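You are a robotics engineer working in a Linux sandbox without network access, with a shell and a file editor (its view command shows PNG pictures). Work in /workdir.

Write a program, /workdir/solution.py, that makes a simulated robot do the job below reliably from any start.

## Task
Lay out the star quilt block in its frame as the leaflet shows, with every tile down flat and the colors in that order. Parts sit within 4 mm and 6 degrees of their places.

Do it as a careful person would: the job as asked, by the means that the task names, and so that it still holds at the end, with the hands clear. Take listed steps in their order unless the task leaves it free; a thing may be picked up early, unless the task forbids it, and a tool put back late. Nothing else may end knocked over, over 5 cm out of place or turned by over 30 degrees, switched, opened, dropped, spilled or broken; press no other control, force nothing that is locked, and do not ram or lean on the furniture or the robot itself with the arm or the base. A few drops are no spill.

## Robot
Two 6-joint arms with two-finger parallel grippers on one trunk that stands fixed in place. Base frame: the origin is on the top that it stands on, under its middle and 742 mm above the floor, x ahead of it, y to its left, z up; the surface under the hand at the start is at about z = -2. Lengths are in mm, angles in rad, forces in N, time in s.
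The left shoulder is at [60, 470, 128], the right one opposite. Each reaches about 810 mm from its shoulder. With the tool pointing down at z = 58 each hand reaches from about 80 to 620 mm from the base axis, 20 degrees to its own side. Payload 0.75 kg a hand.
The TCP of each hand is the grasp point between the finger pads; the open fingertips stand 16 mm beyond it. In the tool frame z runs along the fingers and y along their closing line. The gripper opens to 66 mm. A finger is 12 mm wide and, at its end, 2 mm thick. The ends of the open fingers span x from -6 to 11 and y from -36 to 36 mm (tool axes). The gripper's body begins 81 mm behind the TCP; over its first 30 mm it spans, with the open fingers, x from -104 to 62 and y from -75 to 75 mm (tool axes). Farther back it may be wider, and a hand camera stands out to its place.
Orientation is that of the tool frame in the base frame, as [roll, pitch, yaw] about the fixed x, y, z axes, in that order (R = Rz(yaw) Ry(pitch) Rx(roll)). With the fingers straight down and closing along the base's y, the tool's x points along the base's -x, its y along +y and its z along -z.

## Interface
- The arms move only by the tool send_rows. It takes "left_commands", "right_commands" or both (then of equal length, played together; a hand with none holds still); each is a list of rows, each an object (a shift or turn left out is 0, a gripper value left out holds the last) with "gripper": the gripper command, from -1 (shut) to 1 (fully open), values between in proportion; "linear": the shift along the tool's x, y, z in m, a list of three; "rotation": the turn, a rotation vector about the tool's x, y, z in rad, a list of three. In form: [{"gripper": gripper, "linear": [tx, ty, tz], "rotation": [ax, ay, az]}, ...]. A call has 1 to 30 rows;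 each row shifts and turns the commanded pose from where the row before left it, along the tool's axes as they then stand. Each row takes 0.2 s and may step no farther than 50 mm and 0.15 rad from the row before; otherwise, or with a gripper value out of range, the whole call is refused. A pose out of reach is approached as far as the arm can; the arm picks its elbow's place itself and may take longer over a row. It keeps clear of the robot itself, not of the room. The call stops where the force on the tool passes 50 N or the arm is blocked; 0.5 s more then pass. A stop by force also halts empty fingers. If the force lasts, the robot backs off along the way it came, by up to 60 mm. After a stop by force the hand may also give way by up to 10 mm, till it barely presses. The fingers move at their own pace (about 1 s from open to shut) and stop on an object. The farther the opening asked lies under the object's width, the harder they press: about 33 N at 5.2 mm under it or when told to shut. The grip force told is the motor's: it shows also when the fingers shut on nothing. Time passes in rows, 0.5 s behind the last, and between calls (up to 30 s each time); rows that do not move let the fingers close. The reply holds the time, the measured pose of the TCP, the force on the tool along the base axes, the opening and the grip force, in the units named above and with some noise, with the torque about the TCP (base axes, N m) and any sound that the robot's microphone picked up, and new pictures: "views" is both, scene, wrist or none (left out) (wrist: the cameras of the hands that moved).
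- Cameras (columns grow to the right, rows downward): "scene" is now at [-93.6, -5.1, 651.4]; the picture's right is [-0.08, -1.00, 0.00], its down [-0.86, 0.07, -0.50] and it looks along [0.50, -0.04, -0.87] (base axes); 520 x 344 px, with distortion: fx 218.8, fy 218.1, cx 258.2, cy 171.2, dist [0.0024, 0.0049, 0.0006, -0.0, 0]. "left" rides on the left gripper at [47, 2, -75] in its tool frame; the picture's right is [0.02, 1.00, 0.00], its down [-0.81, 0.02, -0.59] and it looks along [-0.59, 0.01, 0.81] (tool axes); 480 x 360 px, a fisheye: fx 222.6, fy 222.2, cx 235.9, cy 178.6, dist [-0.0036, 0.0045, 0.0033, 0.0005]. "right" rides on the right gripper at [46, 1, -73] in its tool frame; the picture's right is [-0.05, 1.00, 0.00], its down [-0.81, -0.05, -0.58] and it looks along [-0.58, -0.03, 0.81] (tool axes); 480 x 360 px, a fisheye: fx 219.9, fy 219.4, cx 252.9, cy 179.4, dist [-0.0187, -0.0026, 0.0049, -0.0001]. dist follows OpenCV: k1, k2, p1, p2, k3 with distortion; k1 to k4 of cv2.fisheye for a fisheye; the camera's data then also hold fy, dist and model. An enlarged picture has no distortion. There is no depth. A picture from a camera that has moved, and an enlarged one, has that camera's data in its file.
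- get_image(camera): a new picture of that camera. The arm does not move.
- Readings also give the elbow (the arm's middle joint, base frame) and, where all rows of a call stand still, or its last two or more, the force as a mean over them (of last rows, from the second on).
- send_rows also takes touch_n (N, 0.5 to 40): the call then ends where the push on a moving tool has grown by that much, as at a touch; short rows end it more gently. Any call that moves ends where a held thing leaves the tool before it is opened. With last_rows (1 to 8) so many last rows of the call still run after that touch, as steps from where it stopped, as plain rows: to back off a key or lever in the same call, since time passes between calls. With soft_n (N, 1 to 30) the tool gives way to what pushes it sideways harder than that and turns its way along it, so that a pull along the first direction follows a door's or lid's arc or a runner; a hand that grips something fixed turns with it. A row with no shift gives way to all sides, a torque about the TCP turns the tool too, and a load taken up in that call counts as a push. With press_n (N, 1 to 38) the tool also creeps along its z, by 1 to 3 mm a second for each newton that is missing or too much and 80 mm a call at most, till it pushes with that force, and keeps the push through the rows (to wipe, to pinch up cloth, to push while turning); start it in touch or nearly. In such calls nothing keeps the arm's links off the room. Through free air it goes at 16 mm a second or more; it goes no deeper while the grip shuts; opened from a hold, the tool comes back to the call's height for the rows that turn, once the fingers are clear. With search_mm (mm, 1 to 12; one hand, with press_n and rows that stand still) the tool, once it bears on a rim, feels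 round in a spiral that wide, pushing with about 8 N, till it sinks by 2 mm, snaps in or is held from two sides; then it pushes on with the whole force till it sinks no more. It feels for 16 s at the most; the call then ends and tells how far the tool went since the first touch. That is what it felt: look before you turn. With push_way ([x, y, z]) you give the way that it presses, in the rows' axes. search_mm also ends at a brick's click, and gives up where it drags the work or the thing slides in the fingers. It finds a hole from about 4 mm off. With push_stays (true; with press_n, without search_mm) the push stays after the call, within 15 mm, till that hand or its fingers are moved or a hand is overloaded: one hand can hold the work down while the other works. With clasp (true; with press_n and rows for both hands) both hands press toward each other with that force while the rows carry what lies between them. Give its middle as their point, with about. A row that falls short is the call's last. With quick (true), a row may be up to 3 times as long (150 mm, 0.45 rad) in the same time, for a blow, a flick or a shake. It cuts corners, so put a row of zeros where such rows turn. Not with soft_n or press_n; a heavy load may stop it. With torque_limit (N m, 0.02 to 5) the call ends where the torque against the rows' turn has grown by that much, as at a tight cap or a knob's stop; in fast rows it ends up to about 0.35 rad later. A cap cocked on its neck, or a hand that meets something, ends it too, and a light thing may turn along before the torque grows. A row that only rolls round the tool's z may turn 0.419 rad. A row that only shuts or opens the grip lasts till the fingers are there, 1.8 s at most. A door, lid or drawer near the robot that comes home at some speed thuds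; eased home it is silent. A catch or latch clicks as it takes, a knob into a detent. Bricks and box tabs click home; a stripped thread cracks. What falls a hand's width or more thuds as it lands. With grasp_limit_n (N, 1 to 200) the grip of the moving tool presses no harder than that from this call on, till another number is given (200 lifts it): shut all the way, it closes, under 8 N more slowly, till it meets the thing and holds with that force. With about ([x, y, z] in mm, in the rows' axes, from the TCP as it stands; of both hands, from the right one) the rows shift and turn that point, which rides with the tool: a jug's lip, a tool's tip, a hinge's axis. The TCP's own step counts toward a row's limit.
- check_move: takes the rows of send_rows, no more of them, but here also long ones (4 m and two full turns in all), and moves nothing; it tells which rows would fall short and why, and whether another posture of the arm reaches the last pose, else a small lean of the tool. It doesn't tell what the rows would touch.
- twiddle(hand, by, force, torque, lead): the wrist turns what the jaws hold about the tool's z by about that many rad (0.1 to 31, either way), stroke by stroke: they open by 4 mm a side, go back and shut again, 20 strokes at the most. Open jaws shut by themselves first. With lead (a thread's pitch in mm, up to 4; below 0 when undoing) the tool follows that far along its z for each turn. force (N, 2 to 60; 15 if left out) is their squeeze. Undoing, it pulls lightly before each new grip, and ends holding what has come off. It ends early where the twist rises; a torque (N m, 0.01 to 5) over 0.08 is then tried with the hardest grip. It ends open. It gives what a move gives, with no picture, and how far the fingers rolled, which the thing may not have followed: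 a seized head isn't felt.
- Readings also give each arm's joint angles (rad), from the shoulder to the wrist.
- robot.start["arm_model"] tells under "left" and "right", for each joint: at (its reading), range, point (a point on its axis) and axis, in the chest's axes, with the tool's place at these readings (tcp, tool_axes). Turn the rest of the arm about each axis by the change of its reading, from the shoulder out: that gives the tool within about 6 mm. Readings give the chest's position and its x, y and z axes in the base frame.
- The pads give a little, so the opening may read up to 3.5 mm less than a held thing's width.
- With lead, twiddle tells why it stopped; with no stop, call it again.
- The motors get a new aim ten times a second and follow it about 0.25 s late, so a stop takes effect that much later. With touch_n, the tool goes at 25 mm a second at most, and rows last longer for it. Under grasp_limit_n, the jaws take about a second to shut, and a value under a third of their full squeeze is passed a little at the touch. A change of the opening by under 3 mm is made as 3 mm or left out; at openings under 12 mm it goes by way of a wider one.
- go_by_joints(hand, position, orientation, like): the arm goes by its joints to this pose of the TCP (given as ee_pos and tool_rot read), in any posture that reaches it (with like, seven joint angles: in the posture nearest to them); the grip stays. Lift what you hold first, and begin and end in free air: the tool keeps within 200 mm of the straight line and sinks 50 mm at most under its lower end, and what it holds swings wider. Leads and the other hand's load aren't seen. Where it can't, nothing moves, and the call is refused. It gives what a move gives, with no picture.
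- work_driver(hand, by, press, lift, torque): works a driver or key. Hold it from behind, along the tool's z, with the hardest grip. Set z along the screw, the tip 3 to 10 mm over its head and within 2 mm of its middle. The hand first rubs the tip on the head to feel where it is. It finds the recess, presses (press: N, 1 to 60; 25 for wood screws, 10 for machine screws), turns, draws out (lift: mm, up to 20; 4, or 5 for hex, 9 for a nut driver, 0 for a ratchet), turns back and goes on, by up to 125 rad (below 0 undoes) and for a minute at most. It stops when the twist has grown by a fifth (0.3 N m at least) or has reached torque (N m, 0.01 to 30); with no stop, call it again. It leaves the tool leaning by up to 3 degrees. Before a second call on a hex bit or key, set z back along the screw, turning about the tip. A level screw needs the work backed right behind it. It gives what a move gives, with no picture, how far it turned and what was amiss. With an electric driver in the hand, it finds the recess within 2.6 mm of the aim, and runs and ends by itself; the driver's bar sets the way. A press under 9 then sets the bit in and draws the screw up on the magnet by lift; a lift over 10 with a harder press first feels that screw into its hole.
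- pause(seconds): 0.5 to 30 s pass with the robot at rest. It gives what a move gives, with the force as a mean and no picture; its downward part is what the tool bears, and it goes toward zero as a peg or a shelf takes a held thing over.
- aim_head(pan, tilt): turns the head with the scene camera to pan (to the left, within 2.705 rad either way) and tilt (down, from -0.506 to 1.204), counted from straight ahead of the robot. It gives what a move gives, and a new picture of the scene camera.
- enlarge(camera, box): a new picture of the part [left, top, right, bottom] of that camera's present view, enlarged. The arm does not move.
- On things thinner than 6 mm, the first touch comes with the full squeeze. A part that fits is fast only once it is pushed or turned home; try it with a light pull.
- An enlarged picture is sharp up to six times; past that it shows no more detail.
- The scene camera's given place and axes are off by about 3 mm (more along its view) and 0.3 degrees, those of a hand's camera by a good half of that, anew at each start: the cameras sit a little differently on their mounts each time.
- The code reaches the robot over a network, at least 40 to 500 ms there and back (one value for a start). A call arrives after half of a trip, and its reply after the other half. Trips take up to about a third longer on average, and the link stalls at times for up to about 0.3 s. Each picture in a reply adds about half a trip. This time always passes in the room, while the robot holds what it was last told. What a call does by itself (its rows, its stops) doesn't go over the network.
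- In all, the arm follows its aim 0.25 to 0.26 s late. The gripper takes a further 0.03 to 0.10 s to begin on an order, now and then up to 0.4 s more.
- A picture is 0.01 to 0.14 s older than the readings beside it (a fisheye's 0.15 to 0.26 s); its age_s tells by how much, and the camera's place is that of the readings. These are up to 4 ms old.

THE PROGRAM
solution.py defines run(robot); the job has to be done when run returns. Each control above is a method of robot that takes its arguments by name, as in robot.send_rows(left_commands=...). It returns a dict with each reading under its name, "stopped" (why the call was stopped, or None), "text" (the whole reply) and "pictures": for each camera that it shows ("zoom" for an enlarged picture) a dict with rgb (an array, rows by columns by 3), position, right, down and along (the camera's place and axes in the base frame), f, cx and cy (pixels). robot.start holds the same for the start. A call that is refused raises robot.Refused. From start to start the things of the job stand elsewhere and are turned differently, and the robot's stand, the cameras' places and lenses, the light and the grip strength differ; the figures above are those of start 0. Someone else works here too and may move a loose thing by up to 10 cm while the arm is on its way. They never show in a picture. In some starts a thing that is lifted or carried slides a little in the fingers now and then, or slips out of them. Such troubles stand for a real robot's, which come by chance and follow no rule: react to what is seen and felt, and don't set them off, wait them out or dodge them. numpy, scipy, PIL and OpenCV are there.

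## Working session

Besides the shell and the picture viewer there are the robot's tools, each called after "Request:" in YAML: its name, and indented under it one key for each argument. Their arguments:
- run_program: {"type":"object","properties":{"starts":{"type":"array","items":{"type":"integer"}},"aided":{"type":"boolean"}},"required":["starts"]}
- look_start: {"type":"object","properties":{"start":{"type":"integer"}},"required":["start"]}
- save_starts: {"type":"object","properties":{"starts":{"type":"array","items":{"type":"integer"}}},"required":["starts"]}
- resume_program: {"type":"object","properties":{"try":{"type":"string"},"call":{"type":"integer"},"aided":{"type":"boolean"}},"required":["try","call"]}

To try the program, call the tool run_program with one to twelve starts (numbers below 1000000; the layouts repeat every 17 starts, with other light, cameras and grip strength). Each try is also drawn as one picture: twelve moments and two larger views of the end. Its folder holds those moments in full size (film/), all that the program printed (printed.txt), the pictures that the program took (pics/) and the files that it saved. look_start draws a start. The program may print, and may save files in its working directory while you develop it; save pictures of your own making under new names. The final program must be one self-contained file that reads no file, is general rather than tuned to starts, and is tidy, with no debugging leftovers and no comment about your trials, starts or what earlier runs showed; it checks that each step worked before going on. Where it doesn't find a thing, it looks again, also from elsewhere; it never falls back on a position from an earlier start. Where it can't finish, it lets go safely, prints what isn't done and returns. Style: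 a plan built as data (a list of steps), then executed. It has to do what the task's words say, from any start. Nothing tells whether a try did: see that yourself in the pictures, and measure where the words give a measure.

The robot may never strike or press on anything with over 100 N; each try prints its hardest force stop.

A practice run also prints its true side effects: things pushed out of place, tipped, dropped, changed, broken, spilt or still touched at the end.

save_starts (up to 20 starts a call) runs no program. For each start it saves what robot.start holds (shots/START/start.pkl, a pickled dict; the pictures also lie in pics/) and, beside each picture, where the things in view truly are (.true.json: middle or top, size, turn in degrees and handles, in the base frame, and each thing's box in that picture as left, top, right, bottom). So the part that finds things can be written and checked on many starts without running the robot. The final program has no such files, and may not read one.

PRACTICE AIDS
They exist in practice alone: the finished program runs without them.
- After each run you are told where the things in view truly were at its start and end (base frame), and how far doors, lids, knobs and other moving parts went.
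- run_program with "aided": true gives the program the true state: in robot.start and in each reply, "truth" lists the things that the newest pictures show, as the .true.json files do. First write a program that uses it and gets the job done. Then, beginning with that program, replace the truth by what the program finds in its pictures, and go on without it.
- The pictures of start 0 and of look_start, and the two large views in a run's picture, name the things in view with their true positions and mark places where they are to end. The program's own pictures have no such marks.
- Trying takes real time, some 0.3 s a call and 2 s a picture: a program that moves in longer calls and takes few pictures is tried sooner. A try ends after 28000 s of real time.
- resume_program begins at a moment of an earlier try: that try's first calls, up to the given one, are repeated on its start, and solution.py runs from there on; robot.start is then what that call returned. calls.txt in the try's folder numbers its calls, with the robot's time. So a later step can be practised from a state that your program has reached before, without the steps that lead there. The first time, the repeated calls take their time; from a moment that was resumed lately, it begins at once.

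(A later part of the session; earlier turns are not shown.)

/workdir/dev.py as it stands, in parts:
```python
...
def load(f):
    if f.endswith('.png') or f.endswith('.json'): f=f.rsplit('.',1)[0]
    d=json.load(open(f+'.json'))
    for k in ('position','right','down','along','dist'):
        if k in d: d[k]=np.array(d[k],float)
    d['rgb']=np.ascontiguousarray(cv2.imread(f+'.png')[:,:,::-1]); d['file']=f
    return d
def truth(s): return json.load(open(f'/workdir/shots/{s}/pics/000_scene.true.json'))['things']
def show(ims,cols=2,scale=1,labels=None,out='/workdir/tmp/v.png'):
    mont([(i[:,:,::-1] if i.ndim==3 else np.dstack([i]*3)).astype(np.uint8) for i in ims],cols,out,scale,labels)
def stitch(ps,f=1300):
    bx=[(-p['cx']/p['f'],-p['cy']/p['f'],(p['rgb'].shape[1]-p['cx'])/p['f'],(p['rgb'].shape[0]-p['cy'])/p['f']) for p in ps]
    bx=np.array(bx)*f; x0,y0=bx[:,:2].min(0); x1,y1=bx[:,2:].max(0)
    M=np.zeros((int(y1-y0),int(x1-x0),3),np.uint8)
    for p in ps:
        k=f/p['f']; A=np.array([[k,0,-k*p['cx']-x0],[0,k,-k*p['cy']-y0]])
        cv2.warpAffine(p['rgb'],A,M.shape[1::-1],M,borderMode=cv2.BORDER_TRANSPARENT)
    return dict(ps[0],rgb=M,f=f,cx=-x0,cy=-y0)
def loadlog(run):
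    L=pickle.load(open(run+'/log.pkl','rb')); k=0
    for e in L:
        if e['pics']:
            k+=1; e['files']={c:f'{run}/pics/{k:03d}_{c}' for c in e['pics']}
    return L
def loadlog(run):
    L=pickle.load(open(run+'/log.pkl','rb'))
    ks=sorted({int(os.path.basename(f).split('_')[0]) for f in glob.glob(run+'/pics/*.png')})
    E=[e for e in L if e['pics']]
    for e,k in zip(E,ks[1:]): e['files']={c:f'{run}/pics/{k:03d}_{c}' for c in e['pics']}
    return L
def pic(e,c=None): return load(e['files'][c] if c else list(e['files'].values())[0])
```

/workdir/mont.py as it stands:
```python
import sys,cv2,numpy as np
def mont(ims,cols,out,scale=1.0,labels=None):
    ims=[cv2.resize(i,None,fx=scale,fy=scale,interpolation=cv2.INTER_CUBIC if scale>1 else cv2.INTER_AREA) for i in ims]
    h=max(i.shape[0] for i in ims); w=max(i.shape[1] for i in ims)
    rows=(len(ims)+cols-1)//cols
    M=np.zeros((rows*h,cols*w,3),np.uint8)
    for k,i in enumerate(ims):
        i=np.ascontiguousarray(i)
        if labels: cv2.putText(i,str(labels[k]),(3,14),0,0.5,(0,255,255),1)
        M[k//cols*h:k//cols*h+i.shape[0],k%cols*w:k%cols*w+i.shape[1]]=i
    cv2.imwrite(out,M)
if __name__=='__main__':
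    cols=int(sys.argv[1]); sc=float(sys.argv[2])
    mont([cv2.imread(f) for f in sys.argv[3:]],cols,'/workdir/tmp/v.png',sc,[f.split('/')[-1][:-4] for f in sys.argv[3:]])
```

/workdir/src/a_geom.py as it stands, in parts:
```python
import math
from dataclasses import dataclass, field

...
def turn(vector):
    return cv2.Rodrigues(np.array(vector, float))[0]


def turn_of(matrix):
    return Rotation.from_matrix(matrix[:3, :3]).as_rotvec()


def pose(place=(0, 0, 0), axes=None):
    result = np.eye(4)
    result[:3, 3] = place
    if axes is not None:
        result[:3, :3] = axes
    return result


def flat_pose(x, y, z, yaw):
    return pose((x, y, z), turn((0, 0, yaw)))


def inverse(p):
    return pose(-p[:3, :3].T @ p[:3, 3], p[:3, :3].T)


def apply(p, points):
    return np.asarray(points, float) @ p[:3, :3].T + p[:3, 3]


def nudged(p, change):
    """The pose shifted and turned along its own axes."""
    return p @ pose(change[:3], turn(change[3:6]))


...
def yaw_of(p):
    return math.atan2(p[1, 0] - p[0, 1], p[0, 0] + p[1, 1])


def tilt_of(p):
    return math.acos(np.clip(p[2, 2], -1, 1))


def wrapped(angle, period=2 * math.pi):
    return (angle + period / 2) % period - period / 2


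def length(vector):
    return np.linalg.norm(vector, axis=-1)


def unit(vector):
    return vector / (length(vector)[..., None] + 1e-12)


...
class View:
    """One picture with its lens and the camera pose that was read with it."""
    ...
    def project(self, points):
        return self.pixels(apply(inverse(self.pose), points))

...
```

```bash
cd /workdir; cat > t2.py <<'EOF'
from dev import *
exec(open('src/a_geom.py').read())
names=['navy','pink','teal','yellow','navy','?','?','?']
def ch(c):
    l=np.log(c+8.); return np.array([l.mean(),l[0]-l[1],(l[0]+l[1])/2-l[2]])
for s in range(12):
    ps=[load(f) for f in sorted(glob.glob(f'runs/004_start{s}/pics/*zoom.png'))]
    v=View(stitch(ps)); T=truth(s)
    def col(P): 
        u=v.project(P).round().astype(int); u=np.clip(u,0,v.size-1); return np.median(v.rgb[u[:,1],u[:,0]],0)
    g=np.array([(x,y,10) for x in range(320,440,4) for y in list(range(-330,-200,4))+list(range(200,300,4))])
    u=v.project(g).round().astype(int); c=v.rgb[u[:,1],u[:,0]].astype(float); mat=np.median(c,0)
    tab=col(np.array([(x,y,0) for x in range(70,150,4) for y in range(-250,250,4)]))
    out=[]
    for t in T:
        a=np.radians(t['yaw']); e=np.array([np.cos(a),np.sin(a),0]); n=np.array([-e[1],e[0],0])
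        c=np.array(t['centre'])-[0,0,5]
        out.append(ch(col(np.array([c+e*i+n*j for i in range(-24,25) for j in range(-8,9)])))-ch(mat))
    out=np.array(out); d=out[:8][np.argsort(out[:8,2])]
    print(s,int(load(sorted(glob.glob(f'runs/004_start{s}/pics/*scene.png'))[0])['f']),mat,'tab',ch(tab)-ch(mat),*d[::2],'tri',np.median(out[8:12],0),'sq',np.median(out[12:],0))
EOF
python3 t2.py | tr -s ' '; python3 -c "
import pickle
for s in range(20):
    p=pickle.load(open(f'shots/{s}/start.pkl','rb'))['pictures']; print([(int(p[c]['f']),p[c]['model'][0]) for c in p],end=' ')"
```

```text
0 218 [65. 67. 77.] tab [0.66 0.14 0.28] [-0.4 -0.11 -0.43] [-0.15 -0.8 -0.37] [0.33 0.75 0.05] [0.23 0.23 1.2 ] tri [0.53 0.11 0.27] sq [0.55 0.12 0.24]
1 225 [79. 77. 76.] tab [0.53 0.11 0.3 ] [-0.69 -0.14 -0.82] [-0.18 -1. -0.54] [0.43 0.8 0.02] [0.12 0.23 1.29] tri [0.72 0.06 0.07] sq [0.74 0.1 0.18]
2 281 [78. 83. 91.] tab [0.67 0.12 0.32] [-0.46 -0.21 -0.62] [-0.27 -1.05 -0.48] [ 0.25 0.82 -0. ] [0.38 0.27 1.27] tri [0.71 0.13 0.18] sq [0.65 0.13 0.21]
3 214 [53. 49. 50.] tab [0.64 0.12 0.38] [-0.52 -0.18 -0.84] [-0.12 -1.36 -0.67] [ 0.55 0.99 -0.05] [0.04 0.29 1.82] tri [0.73 0.11 0.23] sq [0.71 0.12 0.22]
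4 224 [68. 74. 72.] tab [0.56 0.23 0.38] [-0.51 -0.14 -0.76] [-0.49 -0.13 -0.67] [0.13 0.86 0.11] [-0.12 0.24 1.82] tri [0.65 0.09 0.16] sq [0.7 0.1 0.24]
5 227 [62. 60. 66.] tab [0.67 0.1 0.38] [-0.53 -0.33 -0.91] [-0.16 -1.21 -0.55] [ 0.41 0.85 -0.1 ] [0.23 0.23 1.23] tri [0.76 0.01 0.02] sq [0.7 0.08 0.16]
6 229 [55. 58. 63.] tab [0.68 0.22 0.38] [ 0.02 -1.4 -0.75] [-0.2 -0.11 -0.45] [0.52 0.92 0.08] [0.07 0.23 1.93] tri [0.49 0.09 0.37] sq [0.74 0.1 0.27]
7 235 [66. 66. 65.] tab [0.67 0.13 0.28] [ 0.02 -1.16 -0.67] [-0.19 -0.1 -0.57] [0.43 0.83 0.07] [0.3 0.19 1.6 ] tri [0.68 0.1 0.17] sq [0.77 0.09 0.19]
8 232 [77. 72. 75.] tab [0.56 0.1 0.27] [-0.26 -0.21 -0.5 ] [ 0.12 -0.94 -0.42] [0.52 0.65 0.02] [0.23 0.2 1.03] tri [0.56 0.07 0.22] sq [0.69 0.1 0.21]
9 248 [82. 82. 76.] tab [0.38 0.08 0.4 ] [-0.64 -0.22 -0.84] [-0.14 -1.1 -0.53] [ 0.28 0.81 -0.02] [0.15 0.23 1.3 ] tri [0.61 0.03 0.05] sq [0.63 0.08 0.19]
10 235 [72. 77. 78.] tab [0.65 0.14 0.4 ] [-0.47 -0.2 -0.93] [-0.02 -1.44 -0.72] [0.39 1.01 0.03] [0.17 0.28 1.93] tri [0.79 0.06 0.1 ] sq [0.83 0.14 0.26]
11 264 [85. 99. 93.] tab [0.48 0.25 0.27] [-0.4 -0.23 -0.64] [-0.11 -1. -0.41] [ 0.12 0.83 -0.15] [0.17 0.25 1.05] tri [0.5 0.15 0.16] sq [0.65 0.14 0.18]
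[(218, 'r'), (219, 'f'), (222, 'f')] [(225, 'r'), (220, 'f'), (230, 'f')] [(281, 'r'), (231, 'f'), (231, 'f')] [(214, 'r'), (220, 'f'), (220, 'f')] [(224, 'r'), (236, 'f'), (227, 'f')] [(227, 'r'), (237, 'f'), (222, 'f')] [(229, 'r'), (238, 'f'), (242, 'f')] [(235, 'r'), (238, 'f'), (213, 'f')] [(232, 'r'), (221, 'f'), (214, 'f')] [(248, 'r'), (217, 'f'), (227, 'f')] [(235, 'r'), (236, 'f'), (225, 'f')] [(264, 'r'), (226, 'f'), (210, 'f')] [(265, 'r'), (219, 'f'), (224, 'f')] [(207, 'r'), (218, 'f'), (238, 'f')] [(212, 'r'), (222, 'f'), (219, 'f')] [(232, 'r'), (228, 'f'), (229, 'f')] [(245, 'r'), (222, 'f'), (226, 'f')] [(260, 'r'), (216, 'f'), (215, 'f')] [(237, 'r'), (233, 'f'), (212, 'f')] [(218, 'r'), (229, 'f'), (241, 'f')] 
```

```bash
cd /workdir; cat > t3.py <<'EOF'
from dev import *
exec(open('src/a_geom.py').read())
ims=[];lab=[]
for s,idx in ((0,(9,12,15)),(8,(9,13,14)),(6,(12,14)),(3,(8,15)),(7,(8,13))):
    ps=[load(f) for f in sorted(glob.glob(f'runs/004_start{s}/pics/*zoom.png'))]
    v=View(stitch(ps)); T=truth(s)
    for i in idx:
        u,w=v.project(T[i]['centre']).astype(int)
        c=v.rgb[w-75:w+75,u-100:u+100]
        l=np.log(cv2.GaussianBlur(c,(0,0),1).astype(float)+8); y=l[...,0]-l[...,2]; y=np.clip((y-np.median(y))*500+150,0,255)
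        ims.append(np.vstack([c,np.dstack([y]*3)])); lab.append(s)
show(ims,6,1.1,lab)
EOF
python3 t3.py
```

```text
(no output)
```

View /workdir/tmp/v.png

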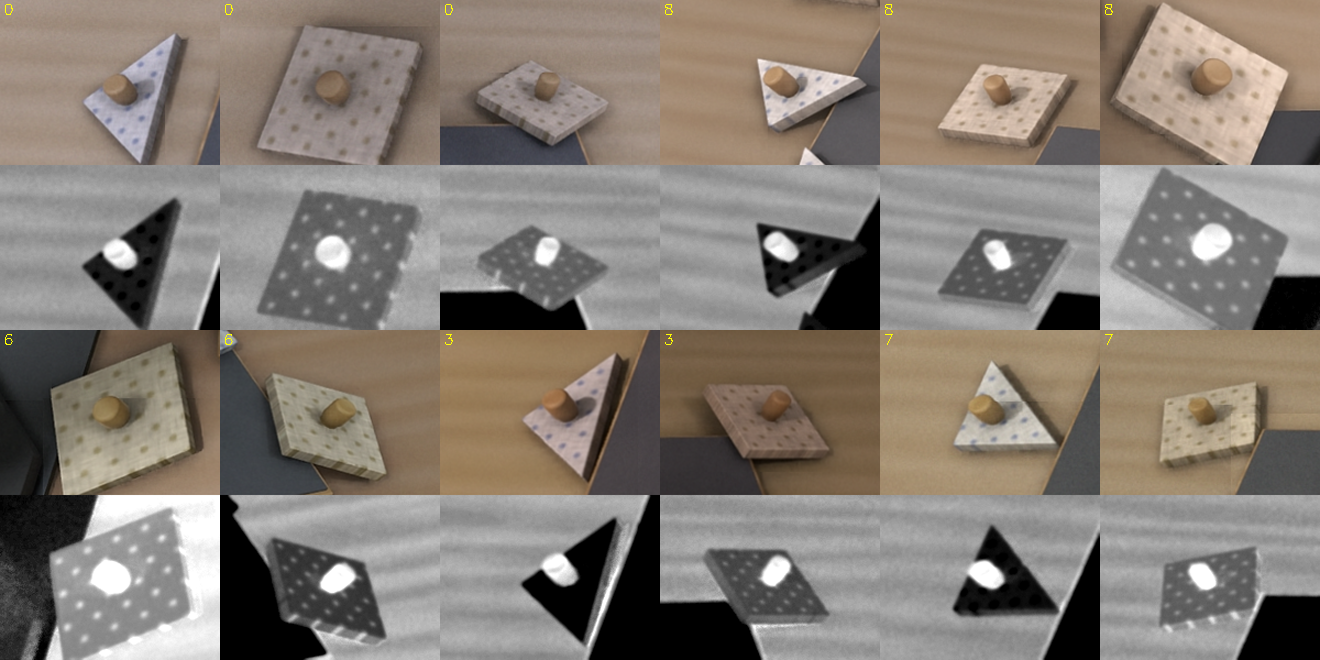

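```bash
cd /workdir; cat > src/b_shapes.py <<'EOF'


# ---------------------------------------------------------------- shapes
# Proportions of the kit in mm, for squares of side 60; its size is measured.

THICKNESS = 7.0
KNOB_RADIUS = 7.0
KNOB_HEIGHT = 17.5
DIAMOND_HALF = 55.0
TRIANGLE_HALF = 42.0
TRIANGLE_BACK = 14.0
FRAME_INNER = 105.0
FRAME_OUTER = 123.5
RIM_HEIGHT = 6.0
FLOOR_HEIGHT = 4.0
BOARD_HEIGHT = 9.5

COLOURS = ("navy", "pink", "teal", "yellow")


def corners_of(kind):
    """A tile's outline round its knob, counterclockwise."""
    if kind == "square":
        return 30.0 * np.array([(1, 1), (-1, 1), (-1, -1), (1, -1)])
    if kind == "triangle":
        return TRIANGLE_HALF * np.array([(1, 0), (0, 1), (-1, 0)]) - (0, TRIANGLE_BACK)
    narrow = math.tan(math.pi / 8)
    return DIAMOND_HALF * np.array([(1, 0), (0, narrow), (-1, 0), (0, -narrow)])


def period_of(kind):
    return {"square": math.pi / 2, "triangle": 2 * math.pi}.get(kind, math.pi)


def sides_of(corners):
    """Start, end and outward normal of each side of an outline."""
    ends = np.roll(corners, -1, 0)
    return zip(corners, ends, unit(ends - corners)[:, ::-1] * (1, -1))


def prism(corners, low, high):
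    """A convex solid as planes (n, d), with n.p <= d inside."""
    walls = [(*normal, 0, normal @ start) for start, _, normal in sides_of(corners)]
    return np.array(walls + [(0, 0, 1, high), (0, 0, -1, -low)], float)


def line(start, end, spacing=2.0):
    start, end = np.array(start, float), np.array(end, float)
    count = max(4, int(length(end - start) / spacing))
    return np.linspace(start, end, count + 1)[1:-1]


def circle(count):
    angles = np.arange(count) * 2 * math.pi / count
    return np.column_stack([np.cos(angles), np.sin(angles)])


@dataclass(eq=False)
class Tile:
    """A tile; its origin is the foot of the knob, on the top face."""
    kind: str
    scale: float
    pose: np.ndarray

    def at(self, new_pose):
        return Tile(self.kind, self.scale, new_pose)

    @property
    def place(self):
        return self.pose[:3, 3]

    def corners(self, z=0.0):
        flat = corners_of(self.kind)
        return apply(self.pose, np.c_[flat, np.full(len(flat), z)] * self.scale)

    def solids(self):
        return [prism(corners_of(self.kind), -THICKNESS, 0),
                prism(KNOB_RADIUS * circle(10), 0, KNOB_HEIGHT)]

    def face(self):
        """Points spread over the top face."""
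        rim = np.vstack([line((*a, 0), (*b, 0), 4) for a, b, _ in sides_of(corners_of(self.kind))])
        return np.vstack([rim * share for share in (0.55, 0.7, 0.85)])

    def edges(self, eye):
        """Runs of points on the edges that show from eye, and whether each bounds the face."""
        runs = []
        for start, end, normal in sides_of(corners_of(self.kind)):
            runs.append((line((*start, 0), (*end, 0)), True))
            if normal @ (eye[:2] - start) > 0:
                runs.append((line((*start, -THICKNESS), (*end, -THICKNESS)), False))
        toward = math.atan2(eye[1], eye[0])
        half = math.acos(min(1.0, KNOB_RADIUS / max(length(eye[:2]), 1e-6)))

        def round_knob(angle, z):
            return np.array([KNOB_RADIUS * math.cos(toward + angle),
                             KNOB_RADIUS * math.sin(toward + angle), z])

        shoulder = KNOB_HEIGHT - 0.7
        far = np.linspace(half, 2 * math.pi - half, 14)
        runs.append((np.array([round_knob(a, shoulder) for a in far]), False))
        if half > 1.1:
            runs.append((np.array([round_knob(a, 0) for a in np.linspace(-1, 1, 8)]), False))
            runs += [(line(round_knob(a, 0), round_knob(a, shoulder)), False) for a in (-half, half)]
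        return runs


@dataclass(eq=False)
class Frame:
    """The frame; its origin is the middle of its floor."""
    scale: float
    pose: np.ndarray

    def solids(self):
        bar = np.array([(FRAME_OUTER, -FRAME_OUTER), (FRAME_OUTER, FRAME_OUTER),
                        (FRAME_INNER, FRAME_OUTER), (FRAME_INNER, -FRAME_OUTER)])
        return [prism(bar @ turn((0, 0, k * math.pi / 2))[:2, :2], -FLOOR_HEIGHT, RIM_HEIGHT)
                for k in range(4)]

    def face(self):
        middle = corners_of("square") * (FRAME_INNER + FRAME_OUTER) / 60
        return np.vstack([line((*a, RIM_HEIGHT), (*b, RIM_HEIGHT), 4) for a, b, _ in sides_of(middle)])

    def edges(self, eye):
        runs = []
        for a, b, normal in sides_of(corners_of("square") / 30):
            def edge(half, z, start=a, end=b):
                return line((*start * half, z), (*end * half, z), 3)
            outside = normal @ eye[:2]
            runs.append((edge(FRAME_OUTER, -FLOOR_HEIGHT if outside > FRAME_OUTER else RIM_HEIGHT), True))
            runs.append((edge(FRAME_INNER, RIM_HEIGHT)[::-1], True))
            if outside < FRAME_INNER:
                runs.append((edge(FRAME_INNER, 0)[::-1], False))
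        return runs
EOF
cat > src/c_fit.py <<'EOF'


# ---------------------------------------------------------------- fitting shapes to pictures

# Brightness, red against green and yellow against blue, from logarithms of RGB.
OPPONENT = np.array([(1 / 3, 1 / 3, 1 / 3), (1, -1, 0), (0.5, 0.5, -1)], np.float32)
EDGE_WEIGHTS = np.array([1.0, 1.5, 2.0], np.float32)


def tint(rgb):
    return np.log(np.asarray(rgb, np.float32) + 12) @ OPPONENT.T


def sample(image, pixels):
    grid = np.asarray(pixels, np.float32)
    grid = grid[None] if grid.ndim == 2 else grid
    values = cv2.remap(image, grid, None, cv2.INTER_LINEAR, borderMode=cv2.BORDER_REPLICATE)
    return values[0] if np.ndim(pixels) == 2 else values


def hidden(points, eye, body, margin):
    """Which points lie behind or within the body, grown by margin, as seen from eye."""
    back = inverse(body.pose)
    origin = apply(back, eye) / body.scale
    ways = apply(back, points) / body.scale - origin
    result = np.zeros(len(points), bool)
    for planes in body.solids():
        rate = ways @ planes[:, :3].T + 1e-12
        reach = (planes[:, 3] + margin - planes[:, :3] @ origin) / rate
        enter = np.where(rate < 0, reach, 0).max(1)
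        leave = np.where(rate > 0, reach, 1).min(1)
        result |= enter < leave
    return result


def visible(view, points, body, others):
    eye = view.pose[:3, 3]
    pixels = view.project(points)
    good = ((pixels > 4) & (pixels < view.size - 5)).all(1) & view.shows(points)
    good &= ~hidden(points, eye, body, -0.8)
    for other in others:
        if other is not body and good.any():
            good[good] = ~hidden(points[good], eye, other, 0.6)
    return good


class Edges:
    """The visible edge points of some bodies, with the picture's profile across each."""

    def __init__(self, view, bodies, others):
        self.view, self.image = view, view.rgb.astype(np.float32)
        eye = view.pose[:3, 3]
        points, ways, runs, faces, owners = [], [], [], [], []
        for number, body in enumerate(bodies):
            found = body.edges(apply(inverse(body.pose), eye) / body.scale)
            face = body.face()
            spots = apply(body.pose, np.vstack([run for run, _ in found] + [face]) * body.scale)
            good = visible(view, spots, body, others)
            spots, face, good, seen = spots[:-len(face)], spots[-len(face):], good[:-len(face)], good[-len(face):]
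            if seen.sum() < 3:
                continue
            colour = np.median(tint(sample(self.image, view.project(face[seen]))), 0)
            counts = [len(run) for run, _ in found]
            points.append(spots[good])
            ways.append((np.vstack([np.gradient(run, axis=0) for run, _ in found]) @ body.pose[:3, :3].T)[good])
            runs.append(np.repeat(100 * number + np.arange(len(found)), counts)[good])
            faces.append(np.repeat([colour if bounds else colour * np.nan for _, bounds in found], counts, 0)[good])
            owners.append(np.full(good.sum(), number))
        self.count = sum(len(p) for p in points)
        if self.count:
            self.points, self.faces = np.vstack(points), np.vstack(faces)
            self.runs, self.owners = np.concatenate(runs), np.concatenate(owners)
            self.pixels = view.project(self.points)
            along = view.project(self.points + 0.1 * np.vstack(ways)) - self.pixels
            self.normals = unit(along)[:, ::-1] * (-1, 1)
            self.weights = np.minimum(1.0, 10 * length(along) / 3)

    def profiles(self, offsets, smoothing):
        grid = self.pixels[:, None] + self.normals[:, None] * offsets[:, None]
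        beside = self.normals[:, None, ::-1] * (1, -1)
        values = sum(sample(self.image, grid + k * beside) for k in (-1, 0, 1)) / 3
        for run in np.unique(self.runs):
            values[self.runs == run] = gaussian_filter1d(values[self.runs == run], smoothing, 0)
        return values

    def strength(self, reach):
        """How much like the wanted edge the picture is at each half pixel across it, 0 to 1."""
        offsets = np.arange(-reach, reach + 0.25, 0.5)
        values = tint(self.profiles(offsets, 1.5))
        slope = length(gaussian_filter1d(values, 1.6, 1, order=1) * EDGE_WEIGHTS) * 2
        inside = np.roll(gaussian_filter1d(values, 2, 1), 6, 1)
        unlike = length((inside - self.faces[:, None]) / (0.5, 0.25, 0.25))
        likeness = np.where(np.isnan(unlike), 0.6, 0.25 + 0.75 / (1 + unlike ** 2))
        result = slope / (slope + 0.08) * likeness
        result[:, :6] = result[:, -3:] = np.median(result)
        return result

    def peaks(self):
        """Offset in pixels and steepness of the picture's edge next to each point."""
        offsets = np.arange(-5, 5.1, 0.25)
        values = self.profiles(offsets, 1.0)
        values = (values / (values[:, 14:27].mean(1, keepdims=True) + 12)) @ OPPONENT.T
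        slope = length(gaussian_filter1d(values, 2.4, 1, order=1) * EDGE_WEIGHTS) * 4
        tops = (slope > np.roll(slope, 1, 1)) & (slope >= np.roll(slope, -1, 1)) & (abs(offsets) < 3.1)
        best = (tops * np.sqrt(slope) * np.exp(-offsets ** 2 / 4)).argmax(1)
        left, middle, right = (slope[np.arange(self.count), best + k] for k in (-1, 0, 1))
        fine = np.clip(0.5 * (left - right) / (left - 2 * middle + right - 1e-9), -1, 1)
        return offsets[best] + 0.25 * fine, np.where(tops.any(1), middle, 0)

    def jacobian(self, anchor):
        """Pixels that each edge point moves across its edge per shift, turn and growth at anchor."""
        arms = self.points - anchor[:3, 3]
        pull = np.column_stack([((self.view.project(self.points + 0.01 * axis) - self.pixels)
                                 * self.normals).sum(1) / 0.01 for axis in np.eye(3)])
        return np.column_stack([pull @ anchor[:3, :3], np.cross(arms, pull) @ anchor[:3, :3],
                                (pull * arms).sum(1)])


def search(edges, jacobian, start):
    """The likeliest change, in standard deviations, by annealed random search."""
    random = np.random.default_rng(0)
    spread = np.sqrt(np.average((jacobian ** 2).sum(1), weights=edges.weights))
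    reach = int(np.clip(3.5 * spread + 5, 8, 70))
    strength = edges.strength(reach) * edges.weights[:, None]
    skip = 1 + edges.count // 300
    strength, jacobian = strength[::skip] * skip, jacobian[::skip].astype(np.float32)
    rows = np.arange(len(strength)) * strength.shape[1]
    trials = random.normal(size=(3000, 7)) * 1.2
    for blur in np.geomspace(max(0.3 * spread, 0.7), 0.4, 9):
        trials[0] = start
        table = gaussian_filter1d(strength, 2 * blur, 1).ravel()
        shifts = (trials - start).astype(np.float32) @ jacobian.T
        columns = np.clip(2 * (shifts + reach) + 0.5, 0, 4 * reach).astype(np.int32)
        scores = table[columns + rows].sum(1) - 0.25 * (trials ** 2).sum(1)
        elite = trials[np.argsort(-scores)[:60]]
        a, b, c = elite[random.integers(60, size=(3, 1000))]
        trials = np.vstack([elite[:1], elite, a + (b - c) * random.uniform(0.1, 0.8, (1000, 1))])
    return elite[0]


@dataclass
class Fit:
    motion: np.ndarray
    growth: float = 1.0
    support: float = 0.0
    count: float = 0.0
    doubt: np.ndarray = field(default_factory=lambda: np.full(7, np.inf))


def fit(view, bodies, anchor, spread, others=(), searches=1):
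    """Move the bodies as one, about anchor, till their edges lie on those of the picture.

    spread holds the expected shifts, turns and growth along the anchor's axes.
    """
    spread = np.r_[spread, 0][:7] + 1e-9
    state = np.zeros(7)
    result = Fit(np.eye(4))
    for stage in range(searches + 3):
        moved = [replace(b, pose=result.motion @ b.pose, scale=b.scale * result.growth) for b in bodies]
        edges = Edges(view, moved, moved + list(others))
        if edges.count < 12:
            return Fit(np.eye(4))
        jacobian = edges.jacobian(pose((result.motion @ anchor)[:3, 3], anchor[:3, :3])) * spread
        if stage < searches:
            state = search(edges, jacobian, state)
        else:
            offsets, slopes = edges.peaks()
            trust = edges.weights * slopes ** 2 / (slopes ** 2 + 0.05 ** 2)
            step = np.zeros(7)
            for width in (1.2, 0.8, 0.6, 0.5):
                weights = 2 * trust / (1 + ((offsets - jacobian @ step) / width) ** 2) ** 2
                normal = jacobian.T @ (jacobian * weights[:, None]) + np.eye(7)
                step = np.linalg.solve(normal, jacobian.T @ (weights * offsets) - state)
            state = state + step
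            result.count = (trust * (abs(offsets - jacobian @ step) < 0.8)).sum()
            result.support = result.count / edges.weights.sum()
            result.doubt = np.sqrt(np.diag(np.linalg.inv(normal))) * spread
        result.motion = nudged(anchor, state * spread) @ inverse(anchor)
        result.growth = 1 + state[6] * spread[6]
    return result
EOF
sed -i 's/from dataclasses import dataclass, field/from dataclasses import dataclass, field, replace/' src/a_geom.py
cat >> src/a_geom.py <<'EOF'

    def shows(self, points):
        """Which points the lens covers."""
        return unit(apply(inverse(self.pose), points))[:, 2] > 0.5
EOF
cat >> dev.py <<'EOF'
def src(upto='z'):
    return '\n'.join(open(f).read() for f in sorted(glob.glob('/workdir/src/?_*.py')) if os.path.basename(f)[0]<=upto)
def lib(upto='y'):
    import importlib,sys
    open('/workdir/tmp/lib.py','w').write(src(upto)); sys.path.insert(0,'/workdir/tmp')
    return {k:v for k,v in vars(importlib.import_module('lib')).items() if not k.startswith('__')}
def draw(view,bodies,others=(),k=2,crop=None,col=(255,0,0),im=None):
    import lib
    if im is None: im=cv2.resize(view.rgb,None,fx=k,fy=k,interpolation=cv2.INTER_CUBIC)
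    e=lib.Edges(view,bodies,list(bodies)+list(others))
    if e.count:
        for p in (e.pixels+.5)*k: cv2.circle(im,(int(p[0]),int(p[1])),0 if k<2 else 1,col,-1)
        if crop:
            u,v=((e.pixels.min(0)+e.pixels.max(0))/2*k).astype(int); im=im[max(0,v-crop[1]):v+crop[1],max(0,u-crop[0]):u+crop[0]]
    return im
def cropview(m,P,w=260,h=173):
    import lib
    u,v=lib.View(m).project(P).astype(int); u=max(u-w,0); v=max(v-h,0)
    return lib.View(dict(m,rgb=m['rgb'][v:v+2*h,u:u+2*w],cx=m['cx']-u,cy=m['cy']-v))
def mosaic(s):
    return stitch([load(f) for f in sorted(glob.glob(f'/workdir/runs/004_start{s}/pics/*zoom.png'))])
EOF
cat > t4.py <<'EOF'
from dev import *
import time
globals().update(lib())
ims=[];lab=[];res=[]
for s in range(12):
    m=mosaic(s); T=truth(s); sc=(T[0]['size'][0]+T[8]['size'][0]+T[12]['size'][0])/(110+84+60)
    o=[]
    for i,t in enumerate(T):
        kind=t['name'].split()[0]
        P=flat_pose(*t['centre'],np.radians(t['yaw']))@pose((0,-7*(kind=='triangle'),-5))
        v=cropview(m,P[:3,3]); best=None
        t0=time.time()
        for flip in ([0,np.pi] if kind=='triangle' else [0]):
            P=flat_pose(*t['centre'],np.radians(t['yaw'])+flip)@pose((0,-7*(kind=='triangle'),-5))
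            tl=Tile(kind,sc,P)
            f=fit(v,[tl],P,[5,5,1,.15,.15,.08,.02],searches=2)
            if best is None or f.support>best[0].support: best=(f,tl,flip)
        f,tl,flip=best
        tl=Tile(kind,sc*f.growth,f.motion@tl.pose)
        res.append((s,i,kind,tl.scale,tl.pose,t['tilt'],f.support))
        o.append('%s%d %.0f/%d %.2f'%(kind[0],flip,np.degrees(tilt_of(tl.pose)),t['tilt'],f.support))
        if s in(0,9) and i>5: ims.append(draw(v,[tl],crop=(170,130))); lab.append(o[-1])
    print(s,' '.join(o),'%.2f'%(time.time()-t0))
show(ims,5,.9,lab)
pickle.dump(res,open('tmp/res.pkl','wb'))
EOF
python3 t4.py
```

```text
0 d0 2/0 0.85 d0 1/0 0.84 d0 0/0 0.86 d0 3/0 0.59 d0 0/0 0.84 d0 1/0 0.83 d0 1/0 0.81 d0 1/0 0.77 t0 1/0 0.85 t0 1/0 0.77 t0 0/0 0.84 t0 1/0 0.84 s0 2/0 0.62 s0 0/0 0.84 s0 0/0 0.70 s0 11/10 0.77 0.11
1 d0 0/0 0.87 d0 14/15 0.80 d0 1/0 0.84 d0 2/0 0.83 d0 1/0 0.86 d0 1/0 0.85 d0 1/0 0.74 d0 3/0 0.80 t0 1/0 0.85 t0 0/0 0.81 t0 0/0 0.66 t0 1/0 0.80 s0 0/0 0.81 s0 10/10 0.83 s0 0/0 0.84 s0 0/0 0.83 0.04
2 d0 1/0 0.85 d0 1/0 0.84 d0 1/0 0.77 d0 16/18 0.80 d0 4/0 0.83 d0 2/0 0.86 d0 1/0 0.81 d0 1/0 0.88 t0 0/0 0.81 t0 0/0 0.68 t0 1/0 0.80 t0 11/11 0.68 s0 1/0 0.79 s0 0/0 0.85 s0 10/10 0.85 s0 0/0 0.85 0.04
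3 d0 0/0 0.84 d0 1/0 0.86 d0 2/0 0.80 d0 7/0 0.75 d0 1/0 0.82 d0 1/0 0.81 d0 1/0 0.76 d0 2/0 0.76 t0 3/0 0.77 t0 1/0 0.77 t0 0/0 0.79 t0 0/0 0.83 s0 10/10 0.84 s0 0/0 0.84 s0 0/0 0.82 s0 11/12 0.76 0.04
4 d0 1/0 0.70 d0 1/0 0.87 d0 1/0 0.85 d0 11/13 0.73 d0 1/0 0.85 d0 1/0 0.84 d0 3/0 0.72 d0 1/0 0.79 t0 0/0 0.84 t0 10/11 0.79 t0 0/0 0.80 t0 0/0 0.76 s0 0/0 0.68 s0 11/11 0.84 s0 1/0 0.81 s0 0/0 0.86 0.05
5 d0 1/0 0.86 d0 1/0 0.79 d0 1/0 0.83 d0 4/0 0.63 d0 1/0 0.86 d0 0/0 0.86 d0 1/0 0.79 d0 4/0 0.77 t0 0/0 0.84 t0 12/12 0.79 t0 1/0 0.79 t0 1/0 0.82 s0 1/0 0.84 s0 0/0 0.82 s0 0/0 0.82 s0 0/0 0.81 0.04
6 d0 1/0 0.83 d0 1/0 0.86 d0 0/0 0.88 d0 7/0 0.66 d0 0/0 0.83 d0 1/0 0.87 d0 2/0 0.77 d0 2/0 0.68 t0 1/0 0.84 t0 1/0 0.83 t0 1/0 0.81 t0 1/0 0.71 s0 1/0 0.80 s0 11/11 0.84 s0 11/10 0.83 s0 0/0 0.75 0.04
7 d0 1/0 0.77 d0 8/8 0.83 d0 1/0 0.87 d0 14/14 0.70 d0 1/0 0.85 d0 2/0 0.85 d0 0/0 0.84 d0 2/0 0.76 t0 1/0 0.78 t0 1/0 0.76 t0 1/0 0.76 t0 0/0 0.77 s0 13/13 0.73 s0 0/0 0.64 s0 15/16 0.71 s0 0/0 0.84 0.04
8 d0 1/0 0.86 d0 2/0 0.85 d0 1/0 0.78 d0 3/0 0.85 d0 2/0 0.62 d0 1/0 0.85 d0 1/0 0.81 d0 1/0 0.90 t0 0/0 0.80 t0 15/15 0.80 t0 1/0 0.80 t0 1/0 0.84 s0 1/0 0.81 s0 0/0 0.77 s0 0/0 0.78 s0 0/0 0.82 0.04
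9 d0 1/0 0.85 d0 1/0 0.80 d0 1/0 0.82 d0 1/0 0.82 d0 1/0 0.83 d0 1/0 0.85 d0 1/0 0.85 d0 1/0 0.84 t0 1/0 0.83 t0 10/9 0.78 t0 23/24 0.82 t0 2/0 0.80 s0 11/11 0.70 s0 5/11 0.62 s0 11/11 0.82 s0 0/0 0.85 0.05
10 d0 1/0 0.76 d0 3/0 0.87 d0 0/0 0.86 d0 6/0 0.74 d0 0/0 0.86 d0 1/0 0.82 d0 1/0 0.86 d0 0/0 0.72 t0 1/0 0.82 t0 1/0 0.81 t0 1/0 0.82 t0 1/0 0.79 s0 0/0 0.69 s0 0/0 0.82 s0 1/0 0.79 s0 1/0 0.75 0.04
11 d0 1/0 0.86 d0 2/0 0.87 d0 1/0 0.83 d0 1/0 0.85 d0 2/0 0.85 d0 1/0 0.85 d0 0/0 0.88 d0 1/0 0.87 t0 1/0 0.84 t0 12/12 0.79 t0 0/0 0.83 t0 20/20 0.78 s0 16/15 0.86 s0 10/10 0.80 s0 0/0 0.83 s0 0/0 0.85 0.04
```

View /workdir/tmp/v.png

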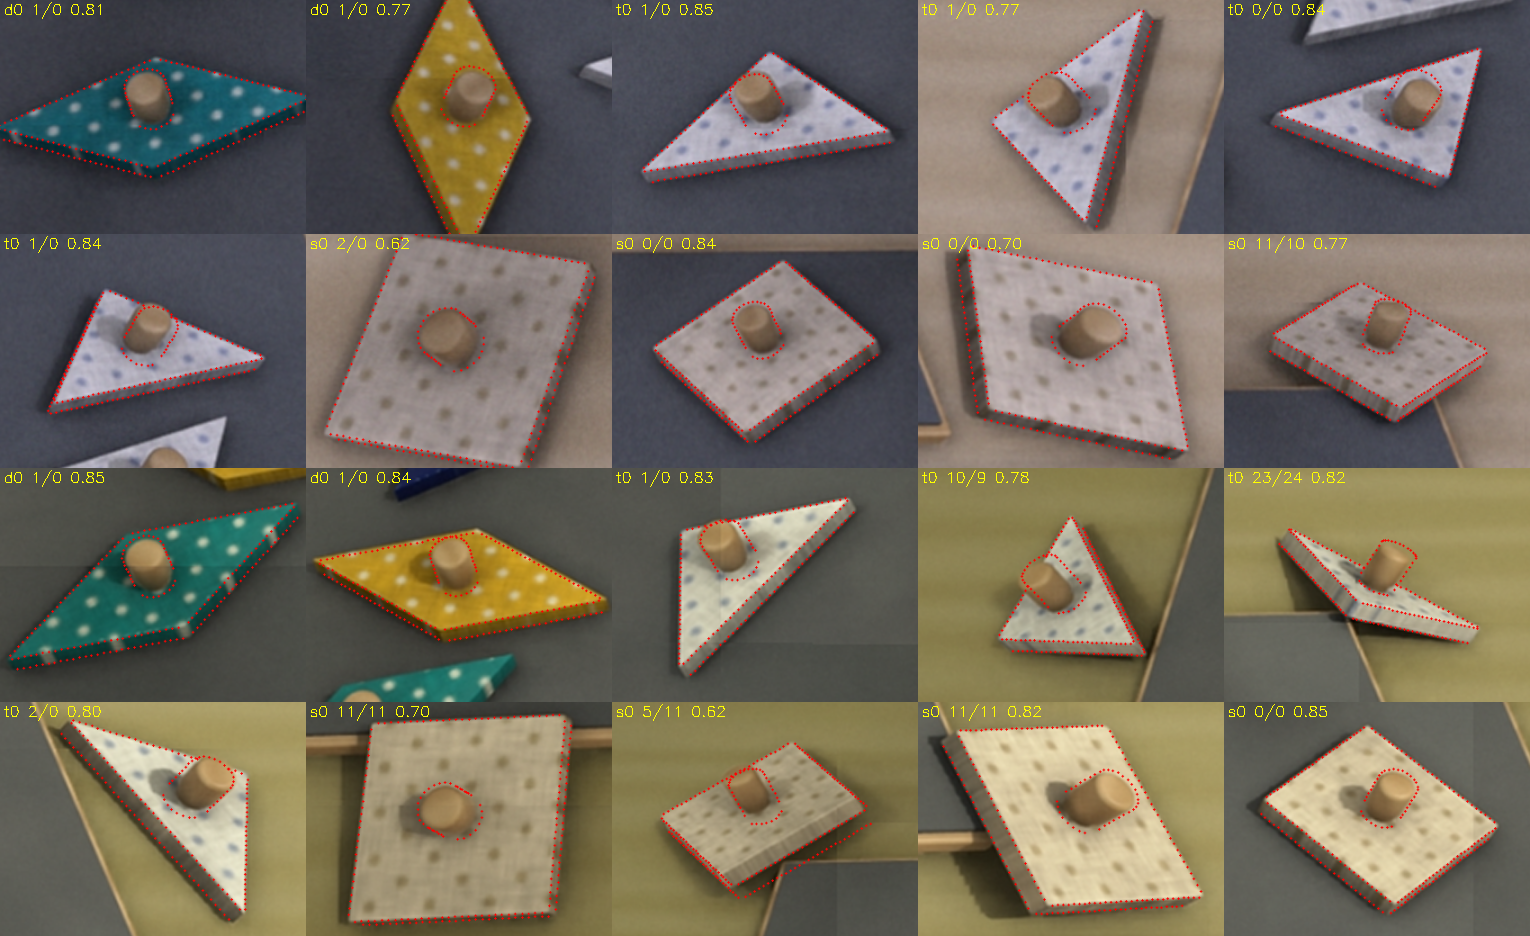

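```bash
cd /workdir; cat > src/d_scene.py <<'EOF'


# ---------------------------------------------------------------- finding things in the scene

MAP_STEP = 2.0
MAP_X = np.arange(-20, 740, MAP_STEP)
MAP_Y = np.arange(-660, 660, MAP_STEP)


def map_place(row, column):
    return np.stack([MAP_X[0] + row * MAP_STEP, MAP_Y[0] + column * MAP_STEP], -1)


def top_view(views, z):
    """The work area as seen from above, rows along x and columns along y."""
    grid = np.stack(np.meshgrid(MAP_X, MAP_Y, [z], indexing="ij"), -1)[:, :, 0]
    total, weight = np.zeros(grid.shape, np.float32), np.full(grid.shape[:2], 1e-6, np.float32)
    for view in views:
        pixels = view.project(grid)
        share = np.clip(np.minimum(pixels, view.size - 1 - pixels).min(-1), 0, 40)
        total += sample(cv2.GaussianBlur(view.rgb, (0, 0), 0.6), pixels) * share[..., None]
        weight += share
    return total / weight[..., None]


def find_frame(top, z):
    """A first guess of the frame: the squarest light patch within a dark rim."""
    light = cv2.GaussianBlur(tint(top)[..., 0], (0, 0), 1)
    best, frame = 0.85, None
    for level in np.linspace(*np.percentile(light[light > 2.6], (5, 95)), 14):
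        contours, _ = cv2.findContours(np.uint8(light > level), cv2.RETR_LIST, cv2.CHAIN_APPROX_NONE)
        for contour in contours:
            (column, row), (a, b), angle = cv2.minAreaRect(contour)
            scale = (a + b) * MAP_STEP / 4 / FRAME_INNER
            if 0.75 < scale < 1.3:
                squareness = -cv2.contourArea(contour, oriented=True) / max(a, b) ** 2
                if squareness > best:
                    yaw = wrapped(-math.radians(angle), math.pi / 2)
                    best, frame = squareness, Frame(scale, flat_pose(*map_place(row, column), z, yaw))
    return frame
EOF
sed -i 's/^TRIANGLE_BACK = .*/TRIANGLE_BACK = 17.4/; s/^KNOB_RADIUS = .*/KNOB_RADIUS = 6.5/' src/b_shapes.py
cat > t5.py <<'EOF'
from dev import *
globals().update(lib())
import lib as B
names=['THICKNESS','KNOB_RADIUS','KNOB_HEIGHT','DIAMOND_HALF','TRIANGLE_HALF','TRIANGLE_BACK','FRAME_INNER','FRAME_OUTER','RIM_HEIGHT','FLOOR_HEIGHT','BOARD_HEIGHT']
res=pickle.load(open('tmp/res.pkl','rb'))
W=[]
for s in range(12):
    vs=[View(load(f)) for f in sorted(glob.glob(f'runs/004_start{s}/pics/*zoom.png'))]; T=truth(s)
    zb=np.median([t['foot_top_z'][0] for t in T]+[99]*6)
    fr=find_frame(top_view(vs,zb+4),zb+4); m=cropview(mosaic(s),fr.pose[:3,3],340,260)
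    f=fit(m,[fr],fr.pose,[4,4,0,.005,.005,.02,.02],searches=2); fr=Frame(fr.scale*f.growth,f.motion@fr.pose)
    tl=[(r,T[r[1]]['foot_top_z'][0]<zb-5) for r in res if r[0]==s and r[5]==0]
    sc=np.median([r[3] for r,_ in tl])
    print(s,fr.pose[:3,3],np.degrees(turn_of(fr.pose)),'%.3f %.3f %.2f'%(fr.scale,sc,f.support))
    W.append(dict(vs=vs,zb=zb,x=np.r_[sc,0,0,fr.pose[:2,3],yaw_of(fr.pose),np.ravel([(*apply(r[4],[0,3.4*(r[2]=='triangle'),0])[:2],yaw_of(r[4])) for r,_ in tl])],k=[(r[2],low) for r,low in tl]))
def body(w,x,i):
    G=pose((380,0,0),turn((x[1],x[2],0)))@pose((-380,0,0)); p=x[3+3*i:6+3*i]
    if i==0: return Frame(x[0],G@flat_pose(p[0],p[1],w['zb']+B.FLOOR_HEIGHT*x[0],p[2]))
    k,low=w['k'][i-1]
    return Tile(k,x[0],G@flat_pose(p[0],p[1],w['zb']+(B.THICKNESS-low*B.BOARD_HEIGHT)*x[0],p[2]))
def pts(b,eye): return apply(b.pose,np.vstack([r for r,_ in b.edges(apply(inverse(b.pose),eye)/b.scale)])*b.scale)
for n in names: setattr(B,n,getattr(B,n)+.013)
for it in range(6):
    H=np.eye(len(names))*1e-3; g=np.zeros(len(names)); back=[]
    for w in W:
        x=w['x']; n=len(x); Hs=np.eye(n+len(names))*1e-6; gs=np.zeros(n+len(names))
        for i in range(len(w['k'])+1):
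            b=body(w,x,i)
            for v in w['vs']:
                if length(v.project(b.pose[:3,3])-v.size/2)>(600 if i==0 else 330): continue
                e=Edges(v,[b],[b])
                if e.count<5: continue
                eye=v.pose[:3,3]; P=pts(b,eye); idx=np.argmin(length(e.points[:,None]-P),1)
                o,sl=e.peaks(); wt=e.weights*sl**2/(sl**2+.05**2)/(1+(o/max(.7,2-it*.5))**2)**2
                J=np.zeros((e.count,n+len(names)))
                def col(bb,h):
                    Q=pts(bb,eye)
                    return ((v.project(Q[idx])-e.pixels)*e.normals).sum(1)/h if len(Q)==len(P) else 0
                for j in (0,1,2,3+3*i,4+3*i,5+3*i):
                    y=x.copy(); y[j]+=1e-6; J[:,j]=col(body(w,y,i),1e-6)
                for j,nm in enumerate(names):
                    o0=getattr(B,nm); setattr(B,nm,o0+1e-5); J[:,n+j]=col(body(w,x,i),1e-5); setattr(B,nm,o0)
                Hs+=J.T@(J*wt[:,None]); gs+=J.T@(wt*o)
        A=np.linalg.inv(Hs[:n,:n]); Hr=Hs[n:,n:]-Hs[n:,:n]@A@Hs[:n,n:]; gr=gs[n:]-Hs[n:,:n]@A@gs[:n]; H+=Hr; g+=gr; back.append((A,Hs[:n,n:],gs[:n]))
        if it==5: print('%.3f'%x[0],np.array([getattr(B,n) for n in names])+np.linalg.solve(Hr,gr))
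    d=np.linalg.solve(H,g)
    for nm,dd in zip(names,d): setattr(B,nm,getattr(B,nm)+dd)
    for w,(A,C,gs) in zip(W,back): w['x']=w['x']+A@(gs-C@d)
print({n:round(float(getattr(B,n)),2) for n in names})
EOF
python3 t5.py
```

```text
0 [310.17 -19.55  12.  ] [0.06 0.29 0.64] 0.922 0.918 0.69
1 [355.43 -17.89   8.  ] [ 0.01 -0.26  1.29] 1.020 1.012 0.70
2 [393.33 -62.48   7.  ] [0.18 0.12 4.22] 0.960 0.958 0.80
3 [402.1   33.19  10.  ] [-0.25  0.05  1.2 ] 1.022 1.017 0.70
4 [372.51 -28.52   6.  ] [-0.23 -0.08 -5.29] 1.033 1.027 0.71
5 [ 368.15 -124.4     5.  ] [ 0.15 -0.43 -8.  ] 1.019 1.014 0.79
6 [364.88 -68.94  10.  ] [ 0.22  0.   12.3 ] 0.915 0.912 0.73
7 [348.96  66.02  11.  ] [-0.37  0.13 -0.98] 0.926 0.922 0.82
8 [388.31  54.58   8.  ] [-0.4   0.11 -8.  ] 1.050 1.045 0.77
9 [335.45 -26.17  13.  ] [-0.04 -0.09  1.67] 0.939 0.936 0.77
10 [372.12  70.16   4.  ] [ 0.37 -0.11  9.5 ] 0.948 0.944 0.70
11 [354.75 -43.41  11.  ] [-0.45 -0.21 -0.81] 1.033 1.029 0.72
0.915 [  7.23   6.55  16.2   54.91  41.94  16.72 105.95 124.34   7.06   1.44  11.48]
1.013 [  7.31   6.56  16.28  54.93  41.87  16.66 106.34 124.73   7.17   1.21   9.5 ]
0.953 [  7.41   6.57  16.23  55.03  41.91  16.73 106.36 124.85   7.08   1.14   9.71]
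1.014 [  7.29   6.58  16.21  54.91  41.97  16.71 106.29 124.69   7.02   1.28   9.28]
1.025 [  7.34   6.57  16.24  54.87  41.92  16.74 106.3  124.7    7.15   1.15  11.28]
1.012 [  7.33   6.56  16.17  55.01  42.01  16.74 106.37 124.81   7.14   1.2    8.89]
0.909 [  7.37   6.54  16.24  55.09  42.01  16.73 106.41 124.78   7.16   1.2   10.01]
0.920 [  7.2    6.52  16.25  54.87  41.88  16.68 105.94 124.44   6.94   1.04  11.16]
1.042 [  7.29   6.56  16.29  55.07  42.02  16.72 106.44 124.94   7.06   1.01   9.04]
0.932 [  7.32   6.56  16.16  54.85  41.78  16.64 105.95 124.35   7.01   1.24  10.08]
0.941 [  7.24   6.55  16.25  55.01  42.06  16.82 106.27 124.67   7.04   1.33  10.5 ]
1.025 [  7.43   6.6   16.17  55.01  41.96  16.72 106.52 124.95   7.13   1.08   8.18]
{'THICKNESS': 7.32, 'KNOB_RADIUS': 6.57, 'KNOB_HEIGHT': 16.23, 'DIAMOND_HALF': 55.0, 'TRIANGLE_HALF': 41.95, 'TRIANGLE_BACK': 16.72, 'FRAME_INNER': 106.32, 'FRAME_OUTER': 124.76, 'RIM_HEIGHT': 7.08, 'FLOOR_HEIGHT': 1.2, 'BOARD_HEIGHT': 9.78}
```

```bash
cd /workdir; python3 - <<'EOF'
import re
s=open('src/b_shapes.py').read()
for k,v in {'THICKNESS': 7.3, 'KNOB_RADIUS': 6.55, 'KNOB_HEIGHT': 17.2, 'DIAMOND_HALF': 55.0, 'TRIANGLE_HALF': 41.95, 'TRIANGLE_BACK': 16.7, 'FRAME_INNER': 106.3, 'FRAME_OUTER': 124.75, 'RIM_HEIGHT': 7.1, 'FLOOR_HEIGHT': 1.2, 'BOARD_HEIGHT': 9.7}.items():
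    s=re.sub(f'^{k} = .*',f'{k} = {v}',s,flags=re.M)
s=s.replace('KNOB_HEIGHT - 0.7','KNOB_HEIGHT - 1.65')
open('src/b_shapes.py','w').write(s)
EOF
cat > t6.py <<'EOF'
from dev import *
globals().update(lib())
L=loadlog('runs/005_start11')
def tool(e,h): return pose(e[h+'_ee_pos'],Rotation.from_euler('xyz',e[h+'_tool_rot']).as_matrix())
X,Y=np.meshgrid(np.arange(70,-110,-.5),np.arange(-160,160,.5),indexing='ij')
def rect(v,T):
    im=sample(v.rgb,v.project(apply(T,np.dstack([X,Y,X*0+16])))); im=(255*(im/255.)**.6).astype(np.uint8); return im
def grid(im):
    im=im.astype(np.uint8).copy(); im[20::40,::4]=(255,0,0); im[::4,::40]=(255,0,0); im[140]=(0,255,0); im[:,320]=(0,255,0); return im
A=[]
for s in range(20):
    d=pickle.load(open(f'shots/{s}/start.pkl','rb'))
    for h in ('left','right'):
        v=View(d['pictures'][h]); A.append(rect(v,tool(d,h)))
        if s<8: M=inverse(tool(d,h))@v.pose; print(M[:3,3],M[:3,2],end=' ')
ims=[grid(np.mean(A,0))]+[grid(rect(View(pic(L[n-1])),tool(L[n-1],h))) for n,h in ((71,'left'),(7,'left'),(111,'right'))]
show(ims,2,1)
EOF
python3 t6.py
```

```text
[ 47.06   2.56 -75.11] [-0.59  0.01  0.81] [ 45.14   2.47 -72.65] [-0.58 -0.03  0.81] [ 50.21   3.17 -70.86] [-0.58  0.1   0.81] [ 47.96   0.86 -73.27] [-0.54  0.01  0.84] [ 45.27  -2.93 -70.85] [-0.55 -0.02  0.83] [ 49.37   7.45 -73.92] [-0.58 -0.05  0.81] [ 48.57  -5.09 -71.92] [-0.59 -0.01  0.8 ] [ 50.92   2.12 -74.14] [-0.61  0.03  0.79] [ 53.06  -3.97 -75.17] [-0.6   0.1   0.79] [ 43.23   7.26 -71.18] [-0.62 -0.05  0.78] [ 54.59  -2.76 -76.42] [-0.55  0.    0.83] [ 53.06   2.44 -73.53] [-0.62 -0.09  0.78] [ 49.96   1.32 -70.89] [-0.55  0.03  0.84] [ 49.23   6.06 -74.45] [-0.57 -0.07  0.82] [ 52.77  -2.42 -76.5 ] [-0.51  0.09  0.86] [ 50.22   4.54 -69.63] [-0.64  0.    0.77] 
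```

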